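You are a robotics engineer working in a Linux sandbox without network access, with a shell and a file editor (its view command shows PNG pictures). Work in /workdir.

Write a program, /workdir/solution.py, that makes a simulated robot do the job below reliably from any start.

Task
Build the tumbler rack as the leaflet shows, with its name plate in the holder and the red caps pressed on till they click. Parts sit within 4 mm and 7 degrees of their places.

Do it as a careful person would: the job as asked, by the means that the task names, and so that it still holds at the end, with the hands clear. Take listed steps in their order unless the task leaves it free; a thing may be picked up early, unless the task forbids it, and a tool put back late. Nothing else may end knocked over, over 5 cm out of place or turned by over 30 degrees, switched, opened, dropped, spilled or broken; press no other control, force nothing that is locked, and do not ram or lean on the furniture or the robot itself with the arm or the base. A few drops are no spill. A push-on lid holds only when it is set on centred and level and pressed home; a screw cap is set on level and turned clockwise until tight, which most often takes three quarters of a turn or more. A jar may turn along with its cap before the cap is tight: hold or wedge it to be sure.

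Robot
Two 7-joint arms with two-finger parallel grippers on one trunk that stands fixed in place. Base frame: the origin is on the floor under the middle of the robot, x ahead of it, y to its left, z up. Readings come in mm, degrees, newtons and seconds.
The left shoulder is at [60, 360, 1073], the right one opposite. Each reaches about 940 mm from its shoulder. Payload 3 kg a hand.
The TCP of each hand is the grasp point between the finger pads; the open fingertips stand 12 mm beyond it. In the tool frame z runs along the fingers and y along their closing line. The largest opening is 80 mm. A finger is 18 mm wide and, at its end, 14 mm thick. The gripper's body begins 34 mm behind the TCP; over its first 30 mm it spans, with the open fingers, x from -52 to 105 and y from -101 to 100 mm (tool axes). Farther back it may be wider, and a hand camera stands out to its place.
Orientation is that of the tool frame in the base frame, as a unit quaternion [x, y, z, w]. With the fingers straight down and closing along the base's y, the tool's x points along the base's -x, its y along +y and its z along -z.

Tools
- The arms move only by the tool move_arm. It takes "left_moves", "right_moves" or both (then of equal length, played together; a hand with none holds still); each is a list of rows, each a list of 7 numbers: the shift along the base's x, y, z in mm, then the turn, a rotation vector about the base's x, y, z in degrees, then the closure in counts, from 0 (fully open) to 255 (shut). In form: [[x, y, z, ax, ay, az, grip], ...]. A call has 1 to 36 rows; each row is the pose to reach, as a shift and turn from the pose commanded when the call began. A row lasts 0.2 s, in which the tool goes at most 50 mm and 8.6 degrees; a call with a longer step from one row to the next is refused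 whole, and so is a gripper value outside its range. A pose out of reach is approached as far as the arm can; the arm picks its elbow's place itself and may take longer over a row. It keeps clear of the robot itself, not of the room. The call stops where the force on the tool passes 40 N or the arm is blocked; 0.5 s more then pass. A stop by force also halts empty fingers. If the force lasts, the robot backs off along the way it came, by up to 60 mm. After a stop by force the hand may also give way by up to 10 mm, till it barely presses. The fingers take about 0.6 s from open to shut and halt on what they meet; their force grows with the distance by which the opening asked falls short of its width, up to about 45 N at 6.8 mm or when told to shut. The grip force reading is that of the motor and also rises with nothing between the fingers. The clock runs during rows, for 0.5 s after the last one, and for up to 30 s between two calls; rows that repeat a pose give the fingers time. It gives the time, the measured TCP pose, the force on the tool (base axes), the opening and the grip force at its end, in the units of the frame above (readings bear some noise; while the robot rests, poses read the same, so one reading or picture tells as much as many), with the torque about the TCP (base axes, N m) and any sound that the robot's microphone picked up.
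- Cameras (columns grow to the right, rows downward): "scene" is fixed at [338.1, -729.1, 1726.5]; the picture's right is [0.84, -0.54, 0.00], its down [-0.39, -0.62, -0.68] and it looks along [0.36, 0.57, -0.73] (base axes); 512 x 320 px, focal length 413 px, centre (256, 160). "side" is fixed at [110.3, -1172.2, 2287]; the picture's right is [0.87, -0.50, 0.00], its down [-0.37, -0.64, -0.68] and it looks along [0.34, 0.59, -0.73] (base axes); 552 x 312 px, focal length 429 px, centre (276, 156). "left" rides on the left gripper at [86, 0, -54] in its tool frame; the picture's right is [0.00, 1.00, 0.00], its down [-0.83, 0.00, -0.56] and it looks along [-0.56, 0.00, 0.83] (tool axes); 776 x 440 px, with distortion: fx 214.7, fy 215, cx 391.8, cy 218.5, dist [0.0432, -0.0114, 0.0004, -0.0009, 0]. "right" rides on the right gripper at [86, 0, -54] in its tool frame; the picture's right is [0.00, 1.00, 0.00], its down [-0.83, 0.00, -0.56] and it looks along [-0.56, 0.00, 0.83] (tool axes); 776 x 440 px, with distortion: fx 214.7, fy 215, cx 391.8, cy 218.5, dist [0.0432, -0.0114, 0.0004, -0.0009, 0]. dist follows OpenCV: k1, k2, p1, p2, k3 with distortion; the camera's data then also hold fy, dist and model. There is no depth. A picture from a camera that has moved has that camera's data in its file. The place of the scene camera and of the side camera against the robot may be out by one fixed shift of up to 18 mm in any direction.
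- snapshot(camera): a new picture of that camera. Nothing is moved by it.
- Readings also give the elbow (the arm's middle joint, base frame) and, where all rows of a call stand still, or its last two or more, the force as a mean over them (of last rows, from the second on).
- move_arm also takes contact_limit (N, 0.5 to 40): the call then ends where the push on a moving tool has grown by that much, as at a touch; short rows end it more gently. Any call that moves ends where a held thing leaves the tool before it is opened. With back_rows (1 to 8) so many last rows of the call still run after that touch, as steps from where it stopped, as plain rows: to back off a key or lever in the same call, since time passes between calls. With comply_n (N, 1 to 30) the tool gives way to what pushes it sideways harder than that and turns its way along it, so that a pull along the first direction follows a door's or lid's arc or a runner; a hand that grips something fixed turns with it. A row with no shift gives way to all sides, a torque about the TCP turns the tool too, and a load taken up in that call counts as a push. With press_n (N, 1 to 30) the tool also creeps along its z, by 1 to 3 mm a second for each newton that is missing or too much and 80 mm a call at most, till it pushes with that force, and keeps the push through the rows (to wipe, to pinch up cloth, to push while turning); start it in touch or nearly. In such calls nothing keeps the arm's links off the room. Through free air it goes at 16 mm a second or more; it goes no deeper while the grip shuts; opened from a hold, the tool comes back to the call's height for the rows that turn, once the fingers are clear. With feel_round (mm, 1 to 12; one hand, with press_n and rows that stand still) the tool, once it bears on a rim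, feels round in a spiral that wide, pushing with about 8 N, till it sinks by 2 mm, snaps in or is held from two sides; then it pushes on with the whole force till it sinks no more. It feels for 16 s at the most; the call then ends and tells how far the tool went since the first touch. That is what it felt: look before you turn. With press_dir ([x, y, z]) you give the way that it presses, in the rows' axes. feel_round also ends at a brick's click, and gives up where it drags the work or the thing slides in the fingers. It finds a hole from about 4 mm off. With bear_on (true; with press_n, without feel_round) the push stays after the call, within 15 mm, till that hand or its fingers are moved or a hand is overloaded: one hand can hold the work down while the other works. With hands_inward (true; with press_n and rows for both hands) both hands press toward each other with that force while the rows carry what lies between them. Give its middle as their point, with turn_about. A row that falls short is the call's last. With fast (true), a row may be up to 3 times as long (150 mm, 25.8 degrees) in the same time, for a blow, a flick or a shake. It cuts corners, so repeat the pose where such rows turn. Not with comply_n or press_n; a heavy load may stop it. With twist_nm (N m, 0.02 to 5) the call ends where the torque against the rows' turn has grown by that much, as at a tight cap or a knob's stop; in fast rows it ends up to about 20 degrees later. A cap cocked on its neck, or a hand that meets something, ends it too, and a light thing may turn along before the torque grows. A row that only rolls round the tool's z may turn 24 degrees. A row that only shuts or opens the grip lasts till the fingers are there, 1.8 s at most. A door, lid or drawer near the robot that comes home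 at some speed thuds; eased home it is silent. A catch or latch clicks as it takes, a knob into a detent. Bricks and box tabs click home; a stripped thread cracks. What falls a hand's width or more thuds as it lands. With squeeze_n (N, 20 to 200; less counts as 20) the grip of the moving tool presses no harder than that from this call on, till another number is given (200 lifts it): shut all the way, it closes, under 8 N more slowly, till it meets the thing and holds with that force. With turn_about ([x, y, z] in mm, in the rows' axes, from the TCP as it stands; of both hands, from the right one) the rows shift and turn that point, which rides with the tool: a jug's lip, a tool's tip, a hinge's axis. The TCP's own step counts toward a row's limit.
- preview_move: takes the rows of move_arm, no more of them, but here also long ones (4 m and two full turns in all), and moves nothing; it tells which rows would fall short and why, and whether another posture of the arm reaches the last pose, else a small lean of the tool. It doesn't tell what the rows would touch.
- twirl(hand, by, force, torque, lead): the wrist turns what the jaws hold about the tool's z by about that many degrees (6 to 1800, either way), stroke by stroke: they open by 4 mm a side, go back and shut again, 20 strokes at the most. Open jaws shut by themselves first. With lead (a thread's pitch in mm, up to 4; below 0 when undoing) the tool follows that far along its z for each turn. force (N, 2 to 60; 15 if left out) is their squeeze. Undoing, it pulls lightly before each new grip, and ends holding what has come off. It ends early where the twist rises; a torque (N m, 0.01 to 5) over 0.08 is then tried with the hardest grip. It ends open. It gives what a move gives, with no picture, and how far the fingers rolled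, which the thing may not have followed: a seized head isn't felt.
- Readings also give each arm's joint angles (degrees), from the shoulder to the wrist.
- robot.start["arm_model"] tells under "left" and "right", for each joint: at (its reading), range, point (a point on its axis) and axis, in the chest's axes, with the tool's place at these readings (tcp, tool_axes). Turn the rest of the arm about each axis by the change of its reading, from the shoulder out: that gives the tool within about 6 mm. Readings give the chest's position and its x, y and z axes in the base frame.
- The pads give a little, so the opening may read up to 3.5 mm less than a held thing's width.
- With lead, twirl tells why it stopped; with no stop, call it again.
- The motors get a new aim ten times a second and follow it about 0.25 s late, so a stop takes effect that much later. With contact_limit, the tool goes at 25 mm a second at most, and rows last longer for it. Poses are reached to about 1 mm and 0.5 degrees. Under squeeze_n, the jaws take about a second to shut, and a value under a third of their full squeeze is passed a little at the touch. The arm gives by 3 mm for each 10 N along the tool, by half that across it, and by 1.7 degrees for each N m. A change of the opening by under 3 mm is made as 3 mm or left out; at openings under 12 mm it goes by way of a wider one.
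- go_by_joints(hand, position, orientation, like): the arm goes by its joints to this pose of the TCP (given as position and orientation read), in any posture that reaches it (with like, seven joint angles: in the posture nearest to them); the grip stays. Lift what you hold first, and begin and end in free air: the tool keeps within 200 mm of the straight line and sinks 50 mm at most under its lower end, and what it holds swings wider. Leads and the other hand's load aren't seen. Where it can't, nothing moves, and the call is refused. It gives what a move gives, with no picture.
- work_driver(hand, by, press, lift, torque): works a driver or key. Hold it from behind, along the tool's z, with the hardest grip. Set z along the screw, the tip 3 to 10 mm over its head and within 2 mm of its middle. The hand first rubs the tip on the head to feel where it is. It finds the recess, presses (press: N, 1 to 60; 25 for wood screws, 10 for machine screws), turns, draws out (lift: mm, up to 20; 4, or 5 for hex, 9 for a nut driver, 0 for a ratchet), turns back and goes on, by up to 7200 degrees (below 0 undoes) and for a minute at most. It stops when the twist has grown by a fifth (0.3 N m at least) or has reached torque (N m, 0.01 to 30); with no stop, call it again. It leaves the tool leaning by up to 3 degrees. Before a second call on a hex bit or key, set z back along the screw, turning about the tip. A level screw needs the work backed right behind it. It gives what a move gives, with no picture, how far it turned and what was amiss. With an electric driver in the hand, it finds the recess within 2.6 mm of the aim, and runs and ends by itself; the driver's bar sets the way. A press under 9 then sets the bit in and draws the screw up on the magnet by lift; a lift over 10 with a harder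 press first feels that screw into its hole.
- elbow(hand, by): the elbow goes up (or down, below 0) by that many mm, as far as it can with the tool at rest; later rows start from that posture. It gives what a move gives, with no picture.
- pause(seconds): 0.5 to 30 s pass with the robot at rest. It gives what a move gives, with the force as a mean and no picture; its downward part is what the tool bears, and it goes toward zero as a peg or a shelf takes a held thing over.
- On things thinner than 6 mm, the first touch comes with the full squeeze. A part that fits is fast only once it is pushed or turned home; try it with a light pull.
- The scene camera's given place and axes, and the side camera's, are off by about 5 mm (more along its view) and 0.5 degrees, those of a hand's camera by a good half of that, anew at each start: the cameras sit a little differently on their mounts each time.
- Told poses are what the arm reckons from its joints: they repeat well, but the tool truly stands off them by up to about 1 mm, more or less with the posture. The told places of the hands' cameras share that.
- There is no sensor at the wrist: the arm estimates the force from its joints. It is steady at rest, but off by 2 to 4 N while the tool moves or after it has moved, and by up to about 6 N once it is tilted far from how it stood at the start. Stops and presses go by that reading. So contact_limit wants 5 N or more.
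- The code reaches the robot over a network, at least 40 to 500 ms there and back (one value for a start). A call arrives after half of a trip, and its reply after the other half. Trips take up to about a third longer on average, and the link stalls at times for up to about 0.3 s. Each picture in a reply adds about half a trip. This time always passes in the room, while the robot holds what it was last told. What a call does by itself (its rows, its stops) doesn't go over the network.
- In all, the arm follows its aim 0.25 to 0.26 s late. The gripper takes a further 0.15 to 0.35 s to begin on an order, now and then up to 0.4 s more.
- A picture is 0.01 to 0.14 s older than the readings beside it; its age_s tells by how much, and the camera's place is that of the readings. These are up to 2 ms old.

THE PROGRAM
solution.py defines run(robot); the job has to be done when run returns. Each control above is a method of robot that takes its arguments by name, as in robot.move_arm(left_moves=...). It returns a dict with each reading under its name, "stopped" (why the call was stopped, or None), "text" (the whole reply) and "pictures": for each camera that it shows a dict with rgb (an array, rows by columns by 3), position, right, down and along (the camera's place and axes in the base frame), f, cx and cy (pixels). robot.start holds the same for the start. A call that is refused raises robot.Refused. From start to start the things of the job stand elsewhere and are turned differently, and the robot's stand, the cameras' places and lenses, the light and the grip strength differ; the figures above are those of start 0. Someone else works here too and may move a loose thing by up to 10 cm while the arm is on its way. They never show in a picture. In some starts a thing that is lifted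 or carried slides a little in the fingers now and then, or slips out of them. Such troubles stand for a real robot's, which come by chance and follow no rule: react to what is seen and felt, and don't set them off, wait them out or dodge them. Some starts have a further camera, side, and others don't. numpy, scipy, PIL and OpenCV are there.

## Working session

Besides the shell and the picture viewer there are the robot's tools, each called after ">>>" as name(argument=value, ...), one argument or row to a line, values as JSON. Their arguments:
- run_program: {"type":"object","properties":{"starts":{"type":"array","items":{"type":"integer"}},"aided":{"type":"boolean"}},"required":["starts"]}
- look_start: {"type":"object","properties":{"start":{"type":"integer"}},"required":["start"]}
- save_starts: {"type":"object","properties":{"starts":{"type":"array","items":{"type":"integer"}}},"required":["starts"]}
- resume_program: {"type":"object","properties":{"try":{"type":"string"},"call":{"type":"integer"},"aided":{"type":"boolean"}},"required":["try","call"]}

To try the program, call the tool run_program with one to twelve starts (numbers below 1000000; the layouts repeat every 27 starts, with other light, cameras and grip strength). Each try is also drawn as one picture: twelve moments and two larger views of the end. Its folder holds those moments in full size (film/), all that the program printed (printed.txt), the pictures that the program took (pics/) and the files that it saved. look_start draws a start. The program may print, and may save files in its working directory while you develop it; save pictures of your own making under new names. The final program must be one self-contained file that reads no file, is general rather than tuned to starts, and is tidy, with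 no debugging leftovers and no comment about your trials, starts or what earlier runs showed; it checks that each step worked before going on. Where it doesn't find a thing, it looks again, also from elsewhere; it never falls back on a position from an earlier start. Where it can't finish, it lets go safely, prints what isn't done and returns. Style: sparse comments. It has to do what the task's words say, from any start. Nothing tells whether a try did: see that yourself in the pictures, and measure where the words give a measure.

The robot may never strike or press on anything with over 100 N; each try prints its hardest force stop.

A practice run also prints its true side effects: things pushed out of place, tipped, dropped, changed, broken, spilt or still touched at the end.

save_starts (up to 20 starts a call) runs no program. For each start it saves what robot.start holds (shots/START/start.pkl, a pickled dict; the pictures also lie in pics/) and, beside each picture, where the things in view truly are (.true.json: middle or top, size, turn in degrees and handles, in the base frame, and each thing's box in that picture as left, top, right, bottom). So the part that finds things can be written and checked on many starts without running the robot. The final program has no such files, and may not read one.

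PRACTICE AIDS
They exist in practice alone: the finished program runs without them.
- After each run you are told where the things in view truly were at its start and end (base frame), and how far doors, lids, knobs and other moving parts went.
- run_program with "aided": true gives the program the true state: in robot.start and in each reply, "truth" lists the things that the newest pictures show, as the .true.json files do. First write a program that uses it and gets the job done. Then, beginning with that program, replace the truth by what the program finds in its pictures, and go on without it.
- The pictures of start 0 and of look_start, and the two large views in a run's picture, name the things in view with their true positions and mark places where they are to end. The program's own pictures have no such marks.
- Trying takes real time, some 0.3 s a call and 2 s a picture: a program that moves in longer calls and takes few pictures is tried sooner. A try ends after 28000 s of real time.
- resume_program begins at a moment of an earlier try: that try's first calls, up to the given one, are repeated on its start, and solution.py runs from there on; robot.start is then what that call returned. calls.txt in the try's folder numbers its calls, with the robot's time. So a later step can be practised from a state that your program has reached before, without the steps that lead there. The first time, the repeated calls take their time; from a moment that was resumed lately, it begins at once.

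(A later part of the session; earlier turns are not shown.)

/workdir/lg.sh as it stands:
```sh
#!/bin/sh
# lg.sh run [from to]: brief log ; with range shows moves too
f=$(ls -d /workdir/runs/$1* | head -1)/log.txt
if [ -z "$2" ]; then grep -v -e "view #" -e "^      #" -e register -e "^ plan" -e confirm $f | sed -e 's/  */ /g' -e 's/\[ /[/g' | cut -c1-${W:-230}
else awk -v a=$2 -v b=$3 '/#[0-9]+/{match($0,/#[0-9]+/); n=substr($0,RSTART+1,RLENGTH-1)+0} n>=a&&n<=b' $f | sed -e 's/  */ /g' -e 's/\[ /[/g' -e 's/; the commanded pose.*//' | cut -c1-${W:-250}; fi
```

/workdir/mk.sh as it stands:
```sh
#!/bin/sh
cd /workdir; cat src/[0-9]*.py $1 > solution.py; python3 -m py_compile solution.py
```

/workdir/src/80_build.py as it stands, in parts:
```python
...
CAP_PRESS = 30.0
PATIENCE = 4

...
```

```bash
cd /workdir && for s in 0 3; do echo == $s; W=200 ./lg.sh 026_start$s | awk '/DROP/{f=1} f' | grep -v -e "^ mat" -e MARK -e still -e unwound| tail -n +58 | awk '!/^ not/ || $(NF-3)>0.4' | head -40; done
```

```text
== 0
DROP 0 11 [698.5 111.9 850.2] yaw -35.7 tilt 0.3
SETBACK the rack wall slipped out 
 found rack wall [699. 112.3 764.1] yaw 144.5 tilt 0.1 0.69 625 0.87 1
PLAN rack wall left 5.56 from [699. 112.3 764.1] yaw 144.5 tilt 0.1 to [819.7 5.3 764. ] yaw 92.3 tilt 0.0 seat grasp [18. 0. 72.] (np.float64(6.0), 16) [-17. -24. 0. -36.] [-30. -1. 0. -88.] 217.91 1
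DROP 0 9 [669.5 87.7 849.5] yaw 105.0 tilt 0.2
SETBACK the rack wall slipped out 
 found rack wall [670.1 88.8 764.1] yaw 105.1 tilt 0.2 0.71 628 0.85 0
PLAN rack wall left 5.44 from [670.1 88.8 764.1] yaw 105.1 tilt 0.2 to [819.9 5.3 764. ] yaw 92.3 tilt 0.0 seat grasp [18. 0. 72.] (np.float64(6.0), 16) [-29. -8. 0. -75.] [-30. -1. 0. -88.] 200.52 12
DROP 0 12 [765.9 125. 850.2] yaw 162.5 tilt 0.2
SETBACK the rack wall slipped out 
 found rack wall [765.8 125.4 764.1] yaw 162.7 tilt 0.3 0.84 552 0.98 0
PLAN rack wall left 5.76 from [765.8 125.4 764.1] yaw 162.7 tilt 0.3 to [820. 5. 764.] yaw 92.4 tilt 0.0 seat grasp [18. 0. 72.] (np.float64(6.0), 16) [-9. -29. 0. -17.] [-30. -1. 0. -88.] 163.81 12.3
DROP 0 9 [734.3 254.5 850.3] yaw 124.9 tilt 0.3
SETBACK the rack wall slipped out 
 found rack wall [717.5 159. 767.9] yaw 139.9 tilt 90.0 0.77 717 0.96 0
PLAN rack wall left 16.82 from [744.2 251.2 748.9] yaw 176.0 tilt 7.6 to [820.2 5.6 764. ] yaw 92.4 tilt 0.0 seat grasp [104. 0. 51.7] (np.float64(6.0), 16) [-8. -8. 0. -183.] [-8. -0. 0. 92.] 241.55 
DROP 0 17 [930.2 59.8 850.1] yaw -179.6 tilt 0.2
SETBACK the rack wall slipped out 
 found rack wall [848.9 60. 761.8] yaw -177.0 tilt 11.4 0.74 796 0.99 0
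PLAN rack wall left 6.70 from [848.9 60. 761.8] yaw -177.0 tilt 11.4 to [819.7 5.9 764. ] yaw 92.4 tilt 0.0 seat grasp [18. 0. 73.] (np.float64(6.0), 16) [1. -29. 0. 3.] [-40. -2. 0. -88.] 41.31 19.48
== 3
```

```bash
cd /workdir && for s in 7 13; do echo == $s; W=200 ./lg.sh 026_start$s | awk '/DROP/{f=1} f' | grep -v -e "^ mat" -e MARK -e still -e unwound -e "slipped out" | awk '!/^ not/ || $(NF-3)>0.4' | sed -e 's/np.float64//g' | head -60; done
```

```text
== 7
DROP 7 18 [796.5 145.6 843.5] yaw -72.7 tilt 2.4
 found rack wall [778.2 186.2 811.5] yaw -62.1 tilt 98.9 0.83 660 0.97 0
PLAN rack wall left 22.40 from [778.2 186.2 811.5] yaw -62.1 tilt 98.9 to [675. 25.5 1002.6] yaw 17.0 tilt 46.1 HANDOVER grasp [0. 5.3 39.5] ((79.0), (87.0)) [19. -1. 0. -64.] [-41
 held 0.76 [73.6 79.1] 260 [-2.2 -0. 0.6 0.2 -0.1 -0.1] [0.8 0.5 0.8 0.2 0.1 0.1] [0.1 0.2 0.5 -0.1 -0.2 -0.4]
DROP 0 17 [695.9 173.6 850.2] yaw -3.0 tilt 0.0
 found rack wall [704. 172.8 740.4] yaw 176.7 tilt 0.1 0.80 651 0.89 0
PLAN rack wall right 6.31 from [704. 172.8 740.4] yaw 176.7 tilt 0.1 to [813.4 -7.2 764. ] yaw -92.2 tilt 0.0 seat grasp [18. 0. 71.] ((6.0), 16) [-1. -20. 0. -3.] [20. -1. 0. 88.] 26.51 9.4
DROP 0 10 [732.7 109. 849.8] yaw 145.4 tilt 0.3
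 not rack wall [772.7 426.6 748.1] yaw -3.7 tilt 0.9 0.68 130 0.00 0
 found rack wall [732.5 108.7 764.7] yaw 145.3 tilt 0.1 0.76 702 0.87 0
PLAN rack wall left 6.59 from [732.5 108.7 764.7] yaw 145.3 tilt 0.1 to [813.9 -6.8 764. ] yaw 87.9 tilt 0.0 seat grasp [18. 0. 73.] ((6.0), 16) [-23. -33. 0. -35.] [-40. 1. 0. -92.] 199.88 
DROP 0 23 [653.5 107.4 850.2] yaw 9.7 tilt 0.1
 found rack wall [652.5 107.4 764.8] yaw -170.2 tilt 0.2 0.86 765 0.96 0
PLAN rack wall right 5.51 from [652.5 107.4 764.8] yaw -170.2 tilt 0.2 to [813.8 -6.9 764. ] yaw -92.1 tilt 0.0 seat grasp [18. 0. 72.] ((6.0), 16) [5. -29. 0. 10.] [30. -1. 0. 88.] 141.16 1
DROP 0 18 [814.4 -7.1 866.3] yaw -92.1 tilt 0.1
 found rack wall [815. 14.9 764.4] yaw -91.8 tilt 0.0 0.80 791 0.90 0
PLAN rack wall right 6.70 from [815. 14.9 764.4] yaw -91.8 tilt 0.0 to [814.2 -6.2 764. ] yaw -92.0 tilt 0.0 seat grasp [18. 0. 73.] ((6.0), 16) [40. -1. 0. 88.] [40. -1. 0. 88.] 16.73 24.09
DROP 0 21 [697.2 128.9 850.2] yaw 178.1 tilt 0.3
 found rack wall [697.7 128.2 764.7] yaw 178.2 tilt 0.2 0.81 755 0.91 0
PLAN rack wall right 5.75 from [697.7 128.2 764.7] yaw 178.2 tilt 0.2 to [813.5 -6.6 764. ] yaw -92.0 tilt 0.0 seat grasp [18. 0. 72.] ((6.0), 16) [-1. -30. 0. -2.] [30. -1. 0. 88.] 82.20 18
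DROP 0 20 [813.6 -6.8 865.8] yaw -92.1 tilt 0.1
 found rack wall [813.8 -9. 764.3] yaw -92.3 tilt 0.0 0.78 681 0.94 1
PLAN rack wall left 5.03 from [773.2 394.3 748.7] yaw -2.8 tilt 0.2 to [691.3 -120.4 764. ] yaw -2.0 tilt 0.0 seat grasp [-18. 0. 69.] ((6.0), 16) [0. 0. -0. -3.] [-0. -0. 0. -2.] 108.53 27.
DROP 0 10 [700.4 200.2 849.9] yaw -47.1 tilt 0.2
 found rack wall [668.3 158.3 744.5] yaw -6.1 tilt 83.1 0.88 508 0.97 0
PLAN rack wall left 21.11 from [668.3 158.3 744.5] yaw -6.1 tilt 83.1 to [672. 24.9 922.2] yaw -134.2 tilt 45.2 HANDOVER grasp [-77. -8.3 40.2] ((79.0), (87.0)) [2. -1. 0. -6.] [-1
 held 0.74 [75.3 72.2] 251 [-0.6 0.9 0. 0.9 0.1 -1. ] [0.8 0.6 0.9 0.2 0.1 0.1] [-0. 0.3 -0.1 -0.4 0.3 -0.5]
DROP 0 18 [740.1 40.1 850. ] yaw -18.4 tilt 0.4
 not rack wall [773.5 392.9 747.9] yaw -3.4 tilt 0.3 0.41 183 0.69 0
 not rack wall [779.9 29.8 767.7] yaw -27.1 tilt 90.2 0.82 508 0.96 0
 not rack wall [779.9 29.8 767.7] yaw -27.2 tilt 90.2 0.83 477 0.96 0
 not rack wall [779.8 29.8 767.8] yaw -27.1 tilt 90.2 0.80 588 0.96 0
 not rack wall [772.7 393.8 747.8] yaw -2.2 tilt 0.1 0.43 142 0.65 0
 not rack wall [779.9 29.5 767.7] yaw -27.0 tilt 90.0 0.80 875 0.96 0
 not rack wall [779.8 29.5 767.7] yaw -27.0 tilt 90.0 0.79 875 0.96 0
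 not rack wall [779.8 29.5 767.8] yaw -27.0 tilt 90.0 0.79 888 0.96 0
 not rack wall [780. 29.8 767.7] yaw -27.1 tilt 90.1 0.81 1417 0.96 0
 not rack wall [780. 29.8 767.7] yaw 152.9 tilt 90.1 0.81 1415 0.96 0
 not rack wall [780. 29.8 767.7] yaw 152.9 tilt 90.1 0.81 1425 0.96 0
 not rack wall [780. 29.8 767.4] yaw -27.1 tilt 90.0 0.81 2234 0.96 0
 not rack wall [780. 29.8 767.4] yaw -27.1 tilt 90.0 0.81 2216 0.96 0
 not rack wall [780. 29.8 767.4] yaw 152.9 tilt 90.0 0.80 2258 0.96 0
PLAN rack wall left 2.12 from [774.8 425.1 748.5] yaw -2.8 tilt 0.2 to [691.5 -120.5 764. ] yaw -2.0 tilt 0.0 seat grasp [0. 0. 70.] ((6.0), 16) [-0. -10. 0. -3.] [-0. -10. 0. -2.] 119.56 40
DROP 0 10 [718.5 223.2 849.7] yaw -33.1 tilt 0.2
 found rack wall [698.9 154.5 744.8] yaw -180.0 tilt 84.5 0.89 519 0.96 0
 not rack wall [780.1 29.8 766.9] yaw 152.9 tilt 89.6 0.84 455 0.98 0
 not rack wall [780.1 29.8 766.9] yaw 152.9 tilt 89.6 0.83 459 0.98 0
 not rack wall [755. 42.6 766.9] yaw 153.4 tilt 89.6 0.58 488 0.80 0
 not rack wall [780.1 29.9 767. ] yaw -27.1 tilt 89.6 0.82 640 0.97 0
 not rack wall [780.1 29.9 767. ] yaw -27.0 tilt 89.6 0.83 640 0.97 0
 not rack wall [780.1 29.9 767. ] yaw -27.0 tilt 89.6 0.83 640 0.97 0
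 not rack wall [780.1 29.9 766.9] yaw -27.1 tilt 89.6 0.83 1118 0.97 0
 not rack wall [780.1 29.9 766.9] yaw 152.9 tilt 89.6 0.83 1112 0.97 0
 not rack wall [780.1 29.9 766.9] yaw -27.1 tilt 89.6 0.83 1112 0.97 0
 not rack wall [780. 29.9 767.2] yaw 152.9 tilt 89.9 0.82 1999 0.96 0
 not rack wall [780. 29.9 767.2] yaw -27.1 tilt 89.9 0.82 1999 0.96 0
 not rack wall [780. 29.9 767.2] yaw 152.9 tilt 90.0 0.82 1999 0.96 0
PLAN rack wall left 0.00 from [698.9 154.5 744.8] yaw -180.0 tilt 84.5 to [638.9 154.5 744.8] yaw -180.0 tilt 84.5 SHOVE grasp [-6.4 16.8 45.1] (0, 0) [14. -5. 0. -105.] [14. -5. 0. -105.] 135.46 191.
== 13
DROP 2 15 [779.9 201.6 844.8] yaw -58.4 tilt 1.3
 found rack wall [772.9 265.7 830.7] yaw -48.9 tilt 90.4 0.84 722 0.96 0
PLAN rack wall left 24.50 from [772.9 265.7 830.7] yaw -48.9 tilt 90.4 to [672.5 27.1 1000.7] yaw 28.8 tilt 42.0 HANDOVER grasp [96. 5.3 39.5] ((79.0), (87.0)) [0. -0. 0. -49.] [-3
SETBACK the fingers missed the rack wall 
PLAN rack wall left 24.84 from [773. 265.7 830.4] yaw -49.0 tilt 90.2 to [707.5 14.8 1004.8] yaw -59.4 tilt 50.4 HANDOVER grasp [0. 10.7 40.4] ((79.0), (87.0)) [-12. -17. 0. -50.] 
SETBACK the rack wall is no longer where it was 
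 found rack wall [715.5 218.7 753.1] yaw 179.0 tilt 96.6 0.85 542 0.94 0
PLAN rack wall left 0.00 from [715.5 218.7 753.1] yaw 179.0 tilt 96.6 to [615.5 218.7 753.1] yaw 179.0 tilt 96.6 SHOVE grasp [-10.7 -17.3 31.7] (0, 0) [14. -5. 0. -90.] [14. -5. 0. -90.] 112.56 204.65
 found rack wall [613.4 219.6 752.8] yaw 177.9 tilt 96.0 0.84 595 0.94 0
PLAN rack wall left 11.01 from [613.4 219.6 752.8] yaw 177.9 tilt 96.0 to [792.9 1.7 764. ] yaw 90.0 tilt 0.0 seat grasp [104. 0. 51.7] ((6.0), 16) [55. -76. 0. -239.] [-52. 0. 0. 90.] 269.6
DROP 0 67 [813.7 -4.7 850.1] yaw 111.5 tilt 0.2
 found rack wall [813.6 -5. 765.4] yaw -68.5 tilt 0.2 0.76 787 0.85 0
PLAN rack wall left 4.59 from [813.6 -5. 765.4] yaw -68.5 tilt 0.2 to [793.3 1.5 764. ] yaw -90.0 tilt 0.0 seat grasp [-18. 0. 71.] ((6.0), 16) [-18. -7. 0. -69.] [-20. 0. 0. -90.] 27.91 23.
DROP 0 12 [750.2 195. 850.6] yaw -38.8 tilt 0.1
 found rack wall [737.5 139.3 744.4] yaw -2.0 tilt 83.9 0.82 489 1.00 0
PLAN rack wall left 0.00 from [737.5 139.3 744.4] yaw -2.0 tilt 83.9 to [587.5 139.3 744.4] yaw -2.0 tilt 83.9 SHOVE grasp [10.6 -17.4 47.4] (0, 0) [14. -5. 0. -90.] [14. -5. 0. -90.] 89.82 227.77
 found rack wall [585.6 138.7 744.6] yaw 179.1 tilt 84.2 0.83 667 0.96 0
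PLAN rack wall left 9.82 from [585.6 138.7 744.6] yaw 179.1 tilt 84.2 to [793.5 0.8 764. ] yaw 89.9 tilt 0.0 seat grasp [80.9 0. 76. ] ((6.0), 16) [-79. -31. 0. 19.] [-22. 0. 0. -90.] 323.60
DROP 0 20 [799.8 1.8 850.9] yaw 138.0 tilt 0.2
 found rack wall [798. 3. 764.8] yaw 138.0 tilt 0.2 0.78 701 0.97 1
PLAN rack wall left 4.04 from [798. 3. 764.8] yaw 138.0 tilt 0.2 to [793.2 1.2 764. ] yaw 89.9 tilt 0.0 seat grasp [0. 0. 71.] ((6.0), 16) [-14. -15. 0. -42.] [-20. 0. 0. -90.] 46.64 16.72
DROP 0 9 [751.8 82. 849.9] yaw 120.0 tilt 0.4
 found rack wall [749.2 80.8 767.7] yaw -60.2 tilt 90.0 0.80 731 0.98 0
PLAN rack wall left 22.51 from [749.2 80.8 767.7] yaw -60.2 tilt 90.0 to [711.5 16.1 931.3] yaw -42.9 tilt 61.8 HANDOVER grasp [0. 9.9 39.5] ((79.0), (87.0)) [-0. -0. 0. -60.] [-48
 held 0.80 [76.6 84.2] 299 [0.2 -0.1 0.3 -0.4 -0. 0.5] [0.8 0.5 0.8 0.2 0. 0.1] [0.2 -0.3 0.2 -0.2 -0.1 0.1]
DROP 0 18 [793.5 1.3 866.2] yaw 89.7 tilt 0.2
 found rack wall [793.6 0.6 764.9] yaw -90.4 tilt 0.2 0.76 791 0.90 1
PLAN rack wall left 4.21 from [774.3 380.3 748.6] yaw -1.9 tilt 0.5 to [674.8 -116.1 764. ] yaw -0.2 tilt 0.0 seat grasp [0. 0. 69.] ((6.0), 16) [0. 0. -0. -2.] [-0. -0. 0. -0.] 90.40 28.88
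DROP 0 10 [688.9 206.8 850.5] yaw -25.3 tilt 0.2
 found rack wall [670.8 219.7 753.2] yaw 179.4 tilt 96.0 0.84 511 0.95 0
PLAN rack wall left 0.00 from [670.8 219.7 753.2] yaw 179.4 tilt 96.0 to [610.8 219.7 753.2] yaw 179.4 tilt 96.0 SHOVE grasp [-10.7 -17.4 31.9] (0, 0) [14. -5. 0. -90.] [14. -5. 0. -90.] 154.20 209.14
 found rack wall [609.1 219.1 753.5] yaw 178.1 tilt 95.9 0.85 588 0.92 0
PLAN rack wall left 9.24 from [609.1 219.1 753.5] yaw 178.1 tilt 95.9 to [675. -116.1 764. ] yaw 179.9 tilt 0.0 seat grasp [104. 0. 51.7] ((6.0), 16) [87. -39. 0. -26.] [-0. -22. 0. -0.] 175
DROP 0 23 [727.6 -89.2 850. ] yaw 97.8 tilt 0.4
 found rack wall [726. -83.1 764.9] yaw -82.4 tilt 0.1 0.81 694 0.87 0
PLAN rack wall right 1.38 from [726. -83.1 764.9] yaw -82.4 tilt 0.1 to [674.7 -116.8 764. ] yaw 179.9 tilt 0.0 seat grasp [0. 0. 69.] ((6.0), 16) [-0. 0. 0. 98.] [-0. -0. 0. -0.] 85.01 145.
DROP 0 17 [674.4 -117.3 865.6] yaw 179.8 tilt 0.2
 found rack wall [777.1 354.5 748.4] yaw -2.0 tilt 0.2 0.40 143 0.88 0
PLAN rack wall left 3.54 from [777.1 354.5 748.4] yaw -2.0 tilt 0.2 to [674.7 -116.5 764. ] yaw -0.0 tilt 0.0 seat grasp [0. 0. 69.] ((6.0), 16) [-0. -0. 0. -2.] [-0. -0. 0. -0.] 88.87 28.75
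SETBACK the rack wall is no longer where it was 
 forget post cap [782. -302.5 748.8] yaw -13.8 tilt 0.0
 forget post cap [775.1 -253.4 748.7] yaw -3.9 tilt 0.0
 not rack wall [775.7 410.5 748.7] yaw -2.0 tilt 0.3 0.79 644 0.00 0
 found rack wall [674.3 -117.5 764.4] yaw 179.6 tilt 0.0 0.81 1314 0.97 1
PLAN rack wall left 3.62 from [775.4 410.8 748.6] yaw -1.9 tilt 0.0 to [675.8 119.5 764. ] yaw -0.2 tilt 0.0 seat grasp [0. 0. 69.] ((6.0), 16) [0. 0. -0. -2.] [-0. -0. 0. -0.] 88.08 145.27
```

```bash
cd /workdir && sed -i 's/^PATIENCE = 4/PATIENCE = 5/' src/80_build.py && ./mk.sh && python -c "import solution" && tail -5 solution.py
```

```text
        builder.build()
    except Setback as setback:
        print(f"Giving up: {setback}.")
    finally:
        builder.finish()
```

>>> run_program(
  starts=[55,64,66,73,74,77,86,60],
)

```text
start 55: the program ran to its end; ended at 569 s after 363 calls; force stops 0; side effects: none; picture: runs/027_start55/film.png
truly, at the start (base frame, mm): rack floor middle [777.0, 3.0, 752.0], turned -91.0 degrees; corner post middle [813.0, -328.0, 801.0], turned 75.0 degrees; corner post middle [791.0, -441.0, 793.0], turned -58.0 degrees; corner post middle [904.0, -313.0, 801.0], turned -91.0 degrees; corner post middle [810.0, -247.0, 801.0], turned -83.0 degrees; rack wall middle [775.0, 444.0, 788.0], turned 0.0 degrees; rack wall middle [775.0, 413.0, 788.0], turned 0.0 degrees; rack wall middle [775.0, 382.0, 788.0], turned 0.0 degrees; rack wall middle [775.0, 351.0, 788.0], turned 0.0 degrees; lower divider middle [775.0, 320.0, 787.0], turned 0.0 degrees; upper divider middle [775.0, 258.0, 787.0], turned 0.0 degrees; lower divider middle [775.0, 289.0, 787.0], turned 0.0 degrees; upper divider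 middle [775.0, 227.0, 787.0], turned 0.0 degrees; name plate middle [685.0, -285.0, 773.0], turned -90.0 degrees; post cap middle [829.0, -185.0, 755.0], turned -62.0 degrees; post cap middle [920.0, -391.0, 755.0], turned -43.0 degrees
truly, at the end (base frame, mm): rack floor middle [691.0, 0.0, 752.0], turned -90.0 degrees; corner post middle [816.0, -118.0, 800.0], turned 91.0 degrees; corner post middle [580.0, 118.0, 800.0], turned -90.0 degrees; corner post middle [580.0, -117.0, 800.0], turned -90.0 degrees; corner post middle [817.0, 118.0, 800.0], turned -90.0 degrees; rack wall middle [817.0, -1.0, 804.0], turned -90.0 degrees; rack wall middle [580.0, 1.0, 804.0], turned -90.0 degrees; rack wall middle [700.0, 118.0, 804.0], turned 0.0 degrees; rack wall middle [698.0, -118.0, 804.0], turned 0.0 degrees; lower divider middle [738.0, 0.0, 803.0], turned -90.0 degrees; upper divider middle [698.0, -39.0, 803.0], turned -1.0 degrees; lower divider middle [659.0, 0.0, 803.0], turned -91.0 degrees; upper divider middle [698.0, 39.0, 803.0], turned 0.0 degrees; name plate middle [556.0, 0.0, 771.0], turned -91.0 degrees; post cap middle [816.0, -118.0, 852.0], turned -62.0 degrees; post cap middle [580.0, -117.0, 852.0], turned -39.0 degrees
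The rack is built.

start 64: the program ran to its end; ended at 750 s after 469 calls; force stops 0; side effects: none; picture: runs/027_start64/film.png
truly, at the start (base frame, mm): rack floor middle [771.0, -8.0, 752.0], turned -97.0 degrees; corner post middle [791.0, -264.0, 801.0], turned -74.0 degrees; corner post middle [788.0, -433.0, 801.0], turned 22.0 degrees; corner post middle [873.0, -480.0, 793.0], turned 17.0 degrees; corner post middle [865.0, -428.0, 803.0], turned -90.0 degrees; rack wall middle [775.0, 409.0, 788.0], turned -3.0 degrees; rack wall middle [774.0, 378.0, 788.0], turned -3.0 degrees; rack wall middle [772.0, 347.0, 788.0], turned -3.0 degrees; rack wall middle [771.0, 316.0, 788.0], turned -3.0 degrees; lower divider middle [769.0, 285.0, 787.0], turned -3.0 degrees; upper divider middle [767.0, 223.0, 787.0], turned -3.0 degrees; lower divider middle [768.0, 254.0, 787.0], turned -3.0 degrees; upper divider middle [765.0, 192.0, 787.0], turned -3.0 degrees; name plate middle [685.0, -335.0, 773.0], turned -90.0 degrees; post cap middle [765.0, -211.0, 755.0], turned -75.0 degrees; post cap middle [763.0, -316.0, 755.0], turned -69.0 degrees
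truly, at the end (base frame, mm): rack floor middle [693.0, 0.0, 752.0], turned -91.0 degrees; corner post middle [820.0, 116.0, 800.0], turned -90.0 degrees; corner post middle [818.0, -120.0, 800.0], turned -1.0 degrees; corner post middle [581.0, -117.0, 800.0], turned 89.0 degrees; corner post middle [584.0, 119.0, 800.0], turned 1.0 degrees; rack wall middle [700.0, -118.0, 804.0], turned -1.0 degrees; rack wall middle [819.0, -1.0, 804.0], turned -90.0 degrees; rack wall middle [702.0, 118.0, 804.0], turned -1.0 degrees; rack wall middle [583.0, 2.0, 804.0], turned -91.0 degrees; lower divider middle [740.0, 0.0, 803.0], turned -90.0 degrees; upper divider middle [700.0, -39.0, 803.0], turned -1.0 degrees; lower divider middle [661.0, 1.0, 803.0], turned -90.0 degrees; upper divider middle [701.0, 40.0, 803.0], turned -1.0 degrees; name plate middle [558.0, 1.0, 771.0], turned -90.0 degrees; post cap middle [818.0, -120.0, 852.0], turned -74.0 degrees; post cap middle [820.0, 116.0, 852.0], turned -15.0 degrees
Setback: the post cap slipped out.
The rack is built.

start 66: the program ran to its end; ended at 1012 s after 469 calls; force stops 0; side effects: none; picture: runs/027_start66/film.png
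truly, at the start (base frame, mm): rack floor middle [771.0, 72.0, 752.0], turned -81.0 degrees; corner post middle [811.0, -155.0, 801.0], turned 129.0 degrees; corner post middle [838.0, -387.0, 793.0], turned -51.0 degrees; corner post middle [766.0, -397.0, 793.0], turned -61.0 degrees; corner post middle [824.0, -296.0, 801.0], turned 41.0 degrees; rack wall middle [769.0, 505.0, 788.0], turned 0.0 degrees; rack wall middle [769.0, 474.0, 788.0], turned 0.0 degrees; rack wall middle [769.0, 443.0, 788.0], turned 0.0 degrees; rack wall middle [769.0, 412.0, 788.0], turned 0.0 degrees; lower divider middle [769.0, 381.0, 787.0], turned 0.0 degrees; upper divider middle [769.0, 319.0, 787.0], turned 0.0 degrees; lower divider middle [769.0, 350.0, 787.0], turned 0.0 degrees; upper divider middle [769.0, 288.0, 787.0], turned 0.0 degrees; name plate middle [685.0, -235.0, 773.0], turned -90.0 degrees; post cap middle [922.0, -266.0, 755.0], turned -92.0 degrees; post cap middle [762.0, -251.0, 755.0], turned 177.0 degrees
truly, at the end (base frame, mm): rack floor middle [696.0, 44.0, 752.0], turned -87.0 degrees; corner post middle [827.0, -67.0, 800.0], turned 93.0 degrees; corner post middle [591.0, -80.0, 800.0], turned -87.0 degrees; corner post middle [814.0, 169.0, 800.0], turned -87.0 degrees; corner post middle [579.0, 156.0, 800.0], turned 92.0 degrees; rack wall middle [584.0, 37.0, 804.0], turned -87.0 degrees; rack wall middle [696.0, 162.0, 804.0], turned 3.0 degrees; rack wall middle [709.0, -74.0, 804.0], turned 3.0 degrees; rack wall middle [821.0, 51.0, 804.0], turned -87.0 degrees; lower divider middle [664.0, 42.0, 803.0], turned -87.0 degrees; upper divider middle [705.0, 4.0, 803.0], turned 3.0 degrees; lower divider middle [742.0, 46.0, 803.0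], turned -87.0 degrees; upper divider middle [701.0, 83.0, 803.0], turned 3.0 degrees; name plate middle [561.0, 36.0, 771.0], turned -87.0 degrees; post cap middle [579.0, 156.0, 852.0], turned -62.0 degrees; post cap middle [827.0, -67.0, 852.0], turned 174.0 degrees
The rack is built.

start 73: the program ran to its end; ended at 970 s after 476 calls; force stops 1, the hardest at 40 N; side effects: none; picture: runs/027_start73/film.png
truly, at the start (base frame, mm): rack floor middle [776.0, 87.0, 752.0], turned -79.0 degrees; corner post middle [932.0, -281.0, 801.0], turned -13.0 degrees; corner post middle [849.0, -386.0, 793.0], turned 75.0 degrees; corner post middle [837.0, -204.0, 801.0], turned 173.0 degrees; corner post middle [876.0, -335.0, 803.0], turned -91.0 degrees; rack wall middle [768.0, 513.0, 788.0], turned 0.0 degrees; rack wall middle [768.0, 482.0, 788.0], turned 0.0 degrees; rack wall middle [768.0, 451.0, 788.0], turned 0.0 degrees; rack wall middle [768.0, 420.0, 788.0], turned 0.0 degrees; lower divider middle [767.0, 389.0, 787.0], turned 0.0 degrees; upper divider middle [767.0, 327.0, 787.0], turned 0.0 degrees; lower divider middle [767.0, 358.0, 787.0], turned 0.0 degrees; upper divider middle [766.0, 296.0, 787.0], turned 0.0 degrees; name plate middle [698.0, -238.0, 773.0], turned -91.0 degrees; post cap middle [929.0, -365.0, 755.0], turned -71.0 degrees; post cap middle [788.0, -209.0, 755.0], turned -91.0 degrees
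truly, at the end (base frame, mm): rack floor middle [699.0, 46.0, 752.0], turned -88.0 degrees; corner post middle [594.0, -77.0, 800.0], turned 2.0 degrees; corner post middle [829.0, -68.0, 800.0], turned 2.0 degrees; corner post middle [820.0, 169.0, 800.0], turned -178.0 degrees; corner post middle [583.0, 159.0, 800.0], turned -86.0 degrees; rack wall middle [589.0, 41.0, 804.0], turned -88.0 degrees; rack wall middle [702.0, 164.0, 804.0], turned 2.0 degrees; rack wall middle [712.0, -72.0, 804.0], turned 2.0 degrees; rack wall middle [825.0, 50.0, 804.0], turned -88.0 degrees; lower divider middle [746.0, 46.0, 803.0], turned -88.0 degrees; upper divider middle [708.0, 5.0, 803.0], turned 2.0 degrees; lower divider middle [667.0, 43.0, 803.0], turned -88.0 degrees; upper divider middle [705.0, 85.0, 803.0], turned 2.0 degrees; name plate middle [565.0, 40.0, 771.0], turned -87.0 degrees; post cap middle [820.0, 169.0, 852.0], turned 21.0 degrees; post cap middle [829.0, -68.0, 852.0], turned -120.0 degrees
The rack is built.

start 74: the program ran to its end; ended at 973 s after 486 calls; force stops 0; side effects: none; picture: runs/027_start74/film.png
truly, at the start (base frame, mm): rack floor middle [786.0, 82.0, 752.0], turned -90.0 degrees; corner post middle [865.0, -142.0, 803.0], turned -90.0 degrees; corner post middle [865.0, -204.0, 803.0], turned -90.0 degrees; corner post middle [941.0, -278.0, 793.0], turned -78.0 degrees; corner post middle [825.0, -375.0, 793.0], turned -77.0 degrees; rack wall middle [775.0, 493.0, 788.0], turned 0.0 degrees; rack wall middle [775.0, 462.0, 788.0], turned 0.0 degrees; rack wall middle [775.0, 431.0, 788.0], turned 0.0 degrees; rack wall middle [775.0, 400.0, 788.0], turned 0.0 degrees; lower divider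 middle [775.0, 369.0, 787.0], turned 0.0 degrees; upper divider middle [775.0, 307.0, 787.0], turned 0.0 degrees; lower divider middle [775.0, 338.0, 787.0], turned 0.0 degrees; upper divider middle [775.0, 276.0, 787.0], turned 0.0 degrees; name plate middle [685.0, -235.0, 773.0], turned -90.0 degrees; post cap middle [786.0, -127.0, 755.0], turned -8.0 degrees; post cap middle [775.0, -204.0, 755.0], turned -90.0 degrees
truly, at the end (base frame, mm): rack floor middle [693.0, 46.0, 752.0], turned -89.0 degrees; corner post middle [821.0, -70.0, 800.0], turned -89.0 degrees; corner post middle [580.0, 161.0, 800.0], turned -88.0 degrees; corner post middle [585.0, -74.0, 800.0], turned 1.0 degrees; corner post middle [816.0, 166.0, 800.0], turned -89.0 degrees; rack wall middle [819.0, 48.0, 804.0], turned -89.0 degrees; rack wall middle [699.0, 164.0, 804.0], turned 1.0 degrees; rack wall middle [704.0, -72.0, 804.0], turned 1.0 degrees; rack wall middle [583.0, 43.0, 804.0], turned -89.0 degrees; lower divider middle [662.0, 45.0, 803.0], turned -89.0 degrees; upper divider middle [701.0, 6.0, 803.0], turned 1.0 degrees; lower divider middle [740.0, 46.0, 803.0], turned -89.0 degrees; upper divider middle [700.0, 85.0, 803.0], turned 1.0 degrees; name plate middle [559.0, 43.0, 771.0], turned -89.0 degrees; post cap middle [585.0, -74.0, 852.0], turned -8.0 degrees; post cap middle [821.0, -70.0, 852.0], turned -61.0 degrees
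Setback: an arm was stopped.
The rack is built.

start 77: the program ran to its end; ended at 641 s after 404 calls; force stops 0; side effects: none; picture: runs/027_start77/film.png
truly, at the start (base frame, mm): rack floor middle [776.0, -77.0, 752.0], turned -84.0 degrees; corner post middle [865.0, -292.0, 803.0], turned -90.0 degrees; corner post middle [865.0, -354.0, 803.0], turned -90.0 degrees; corner post middle [920.0, -526.0, 793.0], turned 155.0 degrees; corner post middle [801.0, -536.0, 793.0], turned 136.0 degrees; rack wall middle [781.0, 341.0, 788.0], turned 0.0 degrees; rack wall middle [781.0, 310.0, 788.0], turned 0.0 degrees; rack wall middle [781.0, 279.0, 788.0], turned 0.0 degrees; rack wall middle [781.0, 248.0, 788.0], turned 0.0 degrees; lower divider middle [781.0, 217.0, 787.0], turned 0.0 degrees; upper divider middle [781.0, 155.0, 787.0], turned 0.0 degrees; lower divider middle [781.0, 186.0, 787.0], turned 0.0 degrees; upper divider middle [781.0, 124.0, 787.0], turned 0.0 degrees; name plate middle [685.0, -385.0, 773.0], turned -90.0 degrees; post cap middle [775.0, -292.0, 755.0], turned -90.0 degrees; post cap middle [933.0, -439.0, 753.0], turned 132.0 degrees
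truly, at the end (base frame, mm): rack floor middle [696.0, -48.0, 752.0], turned -90.0 degrees; corner post middle [584.0, -165.0, 800.0], turned -91.0 degrees; corner post middle [586.0, 71.0, 800.0], turned -91.0 degrees; corner post middle [820.0, -167.0, 800.0], turned 179.0 degrees; corner post middle [822.0, 69.0, 800.0], turned 179.0 degrees; rack wall middle [704.0, 71.0, 804.0], turned -1.0 degrees; rack wall middle [703.0, -166.0, 804.0], turned 0.0 degrees; rack wall middle [585.0, -46.0, 804.0], turned -90.0 degrees; rack wall middle [820.0, -48.0, 804.0], turned -90.0 degrees; lower divider middle [742.0, -48.0, 803.0], turned -90.0 degrees; upper divider middle [702.0, -87.0, 803.0], turned 0.0 degrees; lower divider middle [664.0, -47.0, 803.0], turned -90.0 degrees; upper divider middle [703.0, -9.0, 803.0], turned -1.0 degrees; name plate middle [560.0, -47.0, 771.0], turned -90.0 degrees; post cap middle [822.0, 69.0, 852.0], turned -76.0 degrees; post cap middle [584.0, -165.0, 852.0], turned 148.0 degrees
Setback: the rack is not seen.
The rack is built.

start 86: the program ran to its end; ended at 691 s after 395 calls; force stops 0; side effects: none; picture: runs/027_start86/film.png
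truly, at the start (base frame, mm): rack floor middle [775.0, -25.0, 752.0], turned -90.0 degrees; corner post middle [826.0, -220.0, 801.0], turned -4.0 degrees; corner post middle [816.0, -479.0, 793.0], turned -59.0 degrees; corner post middle [955.0, -463.0, 793.0], turned 86.0 degrees; corner post middle [773.0, -426.0, 801.0], turned -92.0 degrees; rack wall middle [779.0, 402.0, 788.0], turned 1.0 degrees; rack wall middle [779.0, 371.0, 788.0], turned 1.0 degrees; rack wall middle [780.0, 340.0, 788.0], turned 1.0 degrees; rack wall middle [781.0, 309.0, 788.0], turned 1.0 degrees; lower divider middle [781.0, 278.0, 787.0], turned 1.0 degrees; upper divider middle [782.0, 216.0, 787.0], turned 1.0 degrees; lower divider middle [782.0, 247.0, 787.0], turned 1.0 degrees; upper divider middle [783.0, 185.0, 787.0], turned 1.0 degrees; name plate middle [685.0, -335.0, 773.0], turned -90.0 degrees; post cap middle [824.0, -281.0, 755.0], turned 85.0 degrees; post cap middle [774.0, -369.0, 755.0], turned 159.0 degrees
truly, at the end (base frame, mm): rack floor middle [692.0, 1.0, 752.0], turned -90.0 degrees; corner post middle [817.0, -116.0, 800.0], turned 0.0 degrees; corner post middle [580.0, 118.0, 800.0], turned -91.0 degrees; corner post middle [581.0, -117.0, 800.0], turned -180.0 degrees; corner post middle [816.0, 119.0, 800.0], turned -91.0 degrees; rack wall middle [699.0, 119.0, 804.0], turned 0.0 degrees; rack wall middle [580.0, 1.0, 804.0], turned -90.0 degrees; rack wall middle [698.0, -117.0, 804.0], turned 0.0 degrees; rack wall middle [817.0, 1.0, 804.0], turned -90.0 degrees; lower divider middle [659.0, 0.0, 803.0], turned -90.0 degrees; upper divider middle [699.0, -39.0, 803.0], turned 0.0 degrees; lower divider middle [738.0, 0.0, 803.0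], turned -90.0 degrees; upper divider middle [699.0, 40.0, 803.0], turned 0.0 degrees; name plate middle [556.0, 0.0, 771.0], turned -90.0 degrees; post cap middle [816.0, 119.0, 852.0], turned 99.0 degrees; post cap middle [817.0, -116.0, 852.0], turned 161.0 degrees
Setback: no way is found to bring the next post cap to its place.
The rack is built.

start 60: the program ran to its end; ended at 598 s after 357 calls; force stops 0; side effects: none; picture: runs/027_start60/film.png
truly, at the start (base frame, mm): rack floor middle [775.0, -24.0, 752.0], turned -90.0 degrees; corner post middle [938.0, -360.0, 793.0], turned -175.0 degrees; corner post middle [762.0, -296.0, 801.0], turned 136.0 degrees; corner post middle [768.0, -380.0, 801.0], turned -115.0 degrees; corner post middle [947.0, -477.0, 793.0], turned 33.0 degrees; rack wall middle [775.0, 393.0, 788.0], turned 0.0 degrees; rack wall middle [775.0, 362.0, 788.0], turned 0.0 degrees; rack wall middle [775.0, 331.0, 788.0], turned 0.0 degrees; rack wall middle [775.0, 300.0, 788.0], turned 0.0 degrees; lower divider middle [775.0, 269.0, 787.0], turned 0.0 degrees; upper divider middle [775.0, 207.0, 787.0], turned 0.0 degrees; lower divider middle [775.0, 238.0, 787.0], turned 0.0 degrees; upper divider middle [775.0, 176.0, 787.0], turned 0.0 degrees; name plate middle [685.0, -335.0, 773.0], turned -90.0 degrees; post cap middle [796.0, -225.0, 755.0], turned -159.0 degrees; post cap middle [814.0, -454.0, 755.0], turned 50.0 degrees
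truly, at the end (base frame, mm): rack floor middle [695.0, 2.0, 752.0], turned -87.0 degrees; corner post middle [579.0, 115.0, 800.0], turned -177.0 degrees; corner post middle [826.0, -110.0, 800.0], turned 93.0 degrees; corner post middle [815.0, 126.0, 800.0], turned -87.0 degrees; corner post middle [591.0, -121.0, 800.0], turned 93.0 degrees; rack wall middle [708.0, -115.0, 804.0], turned 3.0 degrees; rack wall middle [821.0, 8.0, 804.0], turned -87.0 degrees; rack wall middle [697.0, 120.0, 804.0], turned 3.0 degrees; rack wall middle [585.0, -3.0, 804.0], turned -87.0 degrees; lower divider middle [742.0, 4.0, 803.0], turned -87.0 degrees; upper divider middle [705.0, -37.0, 803.0], turned 3.0 degrees; lower divider middle [664.0, 0.0, 803.0], turned -87.0 degrees; upper divider middle [701.0, 41.0, 803.0], turned 3.0 degrees; name plate middle [561.0, -5.0, 771.0], turned -87.0 degrees; post cap middle [815.0, 126.0, 852.0], turned -141.0 degrees; post cap middle [826.0, -110.0, 852.0], turned 68.0 degrees
The rack is built.
```

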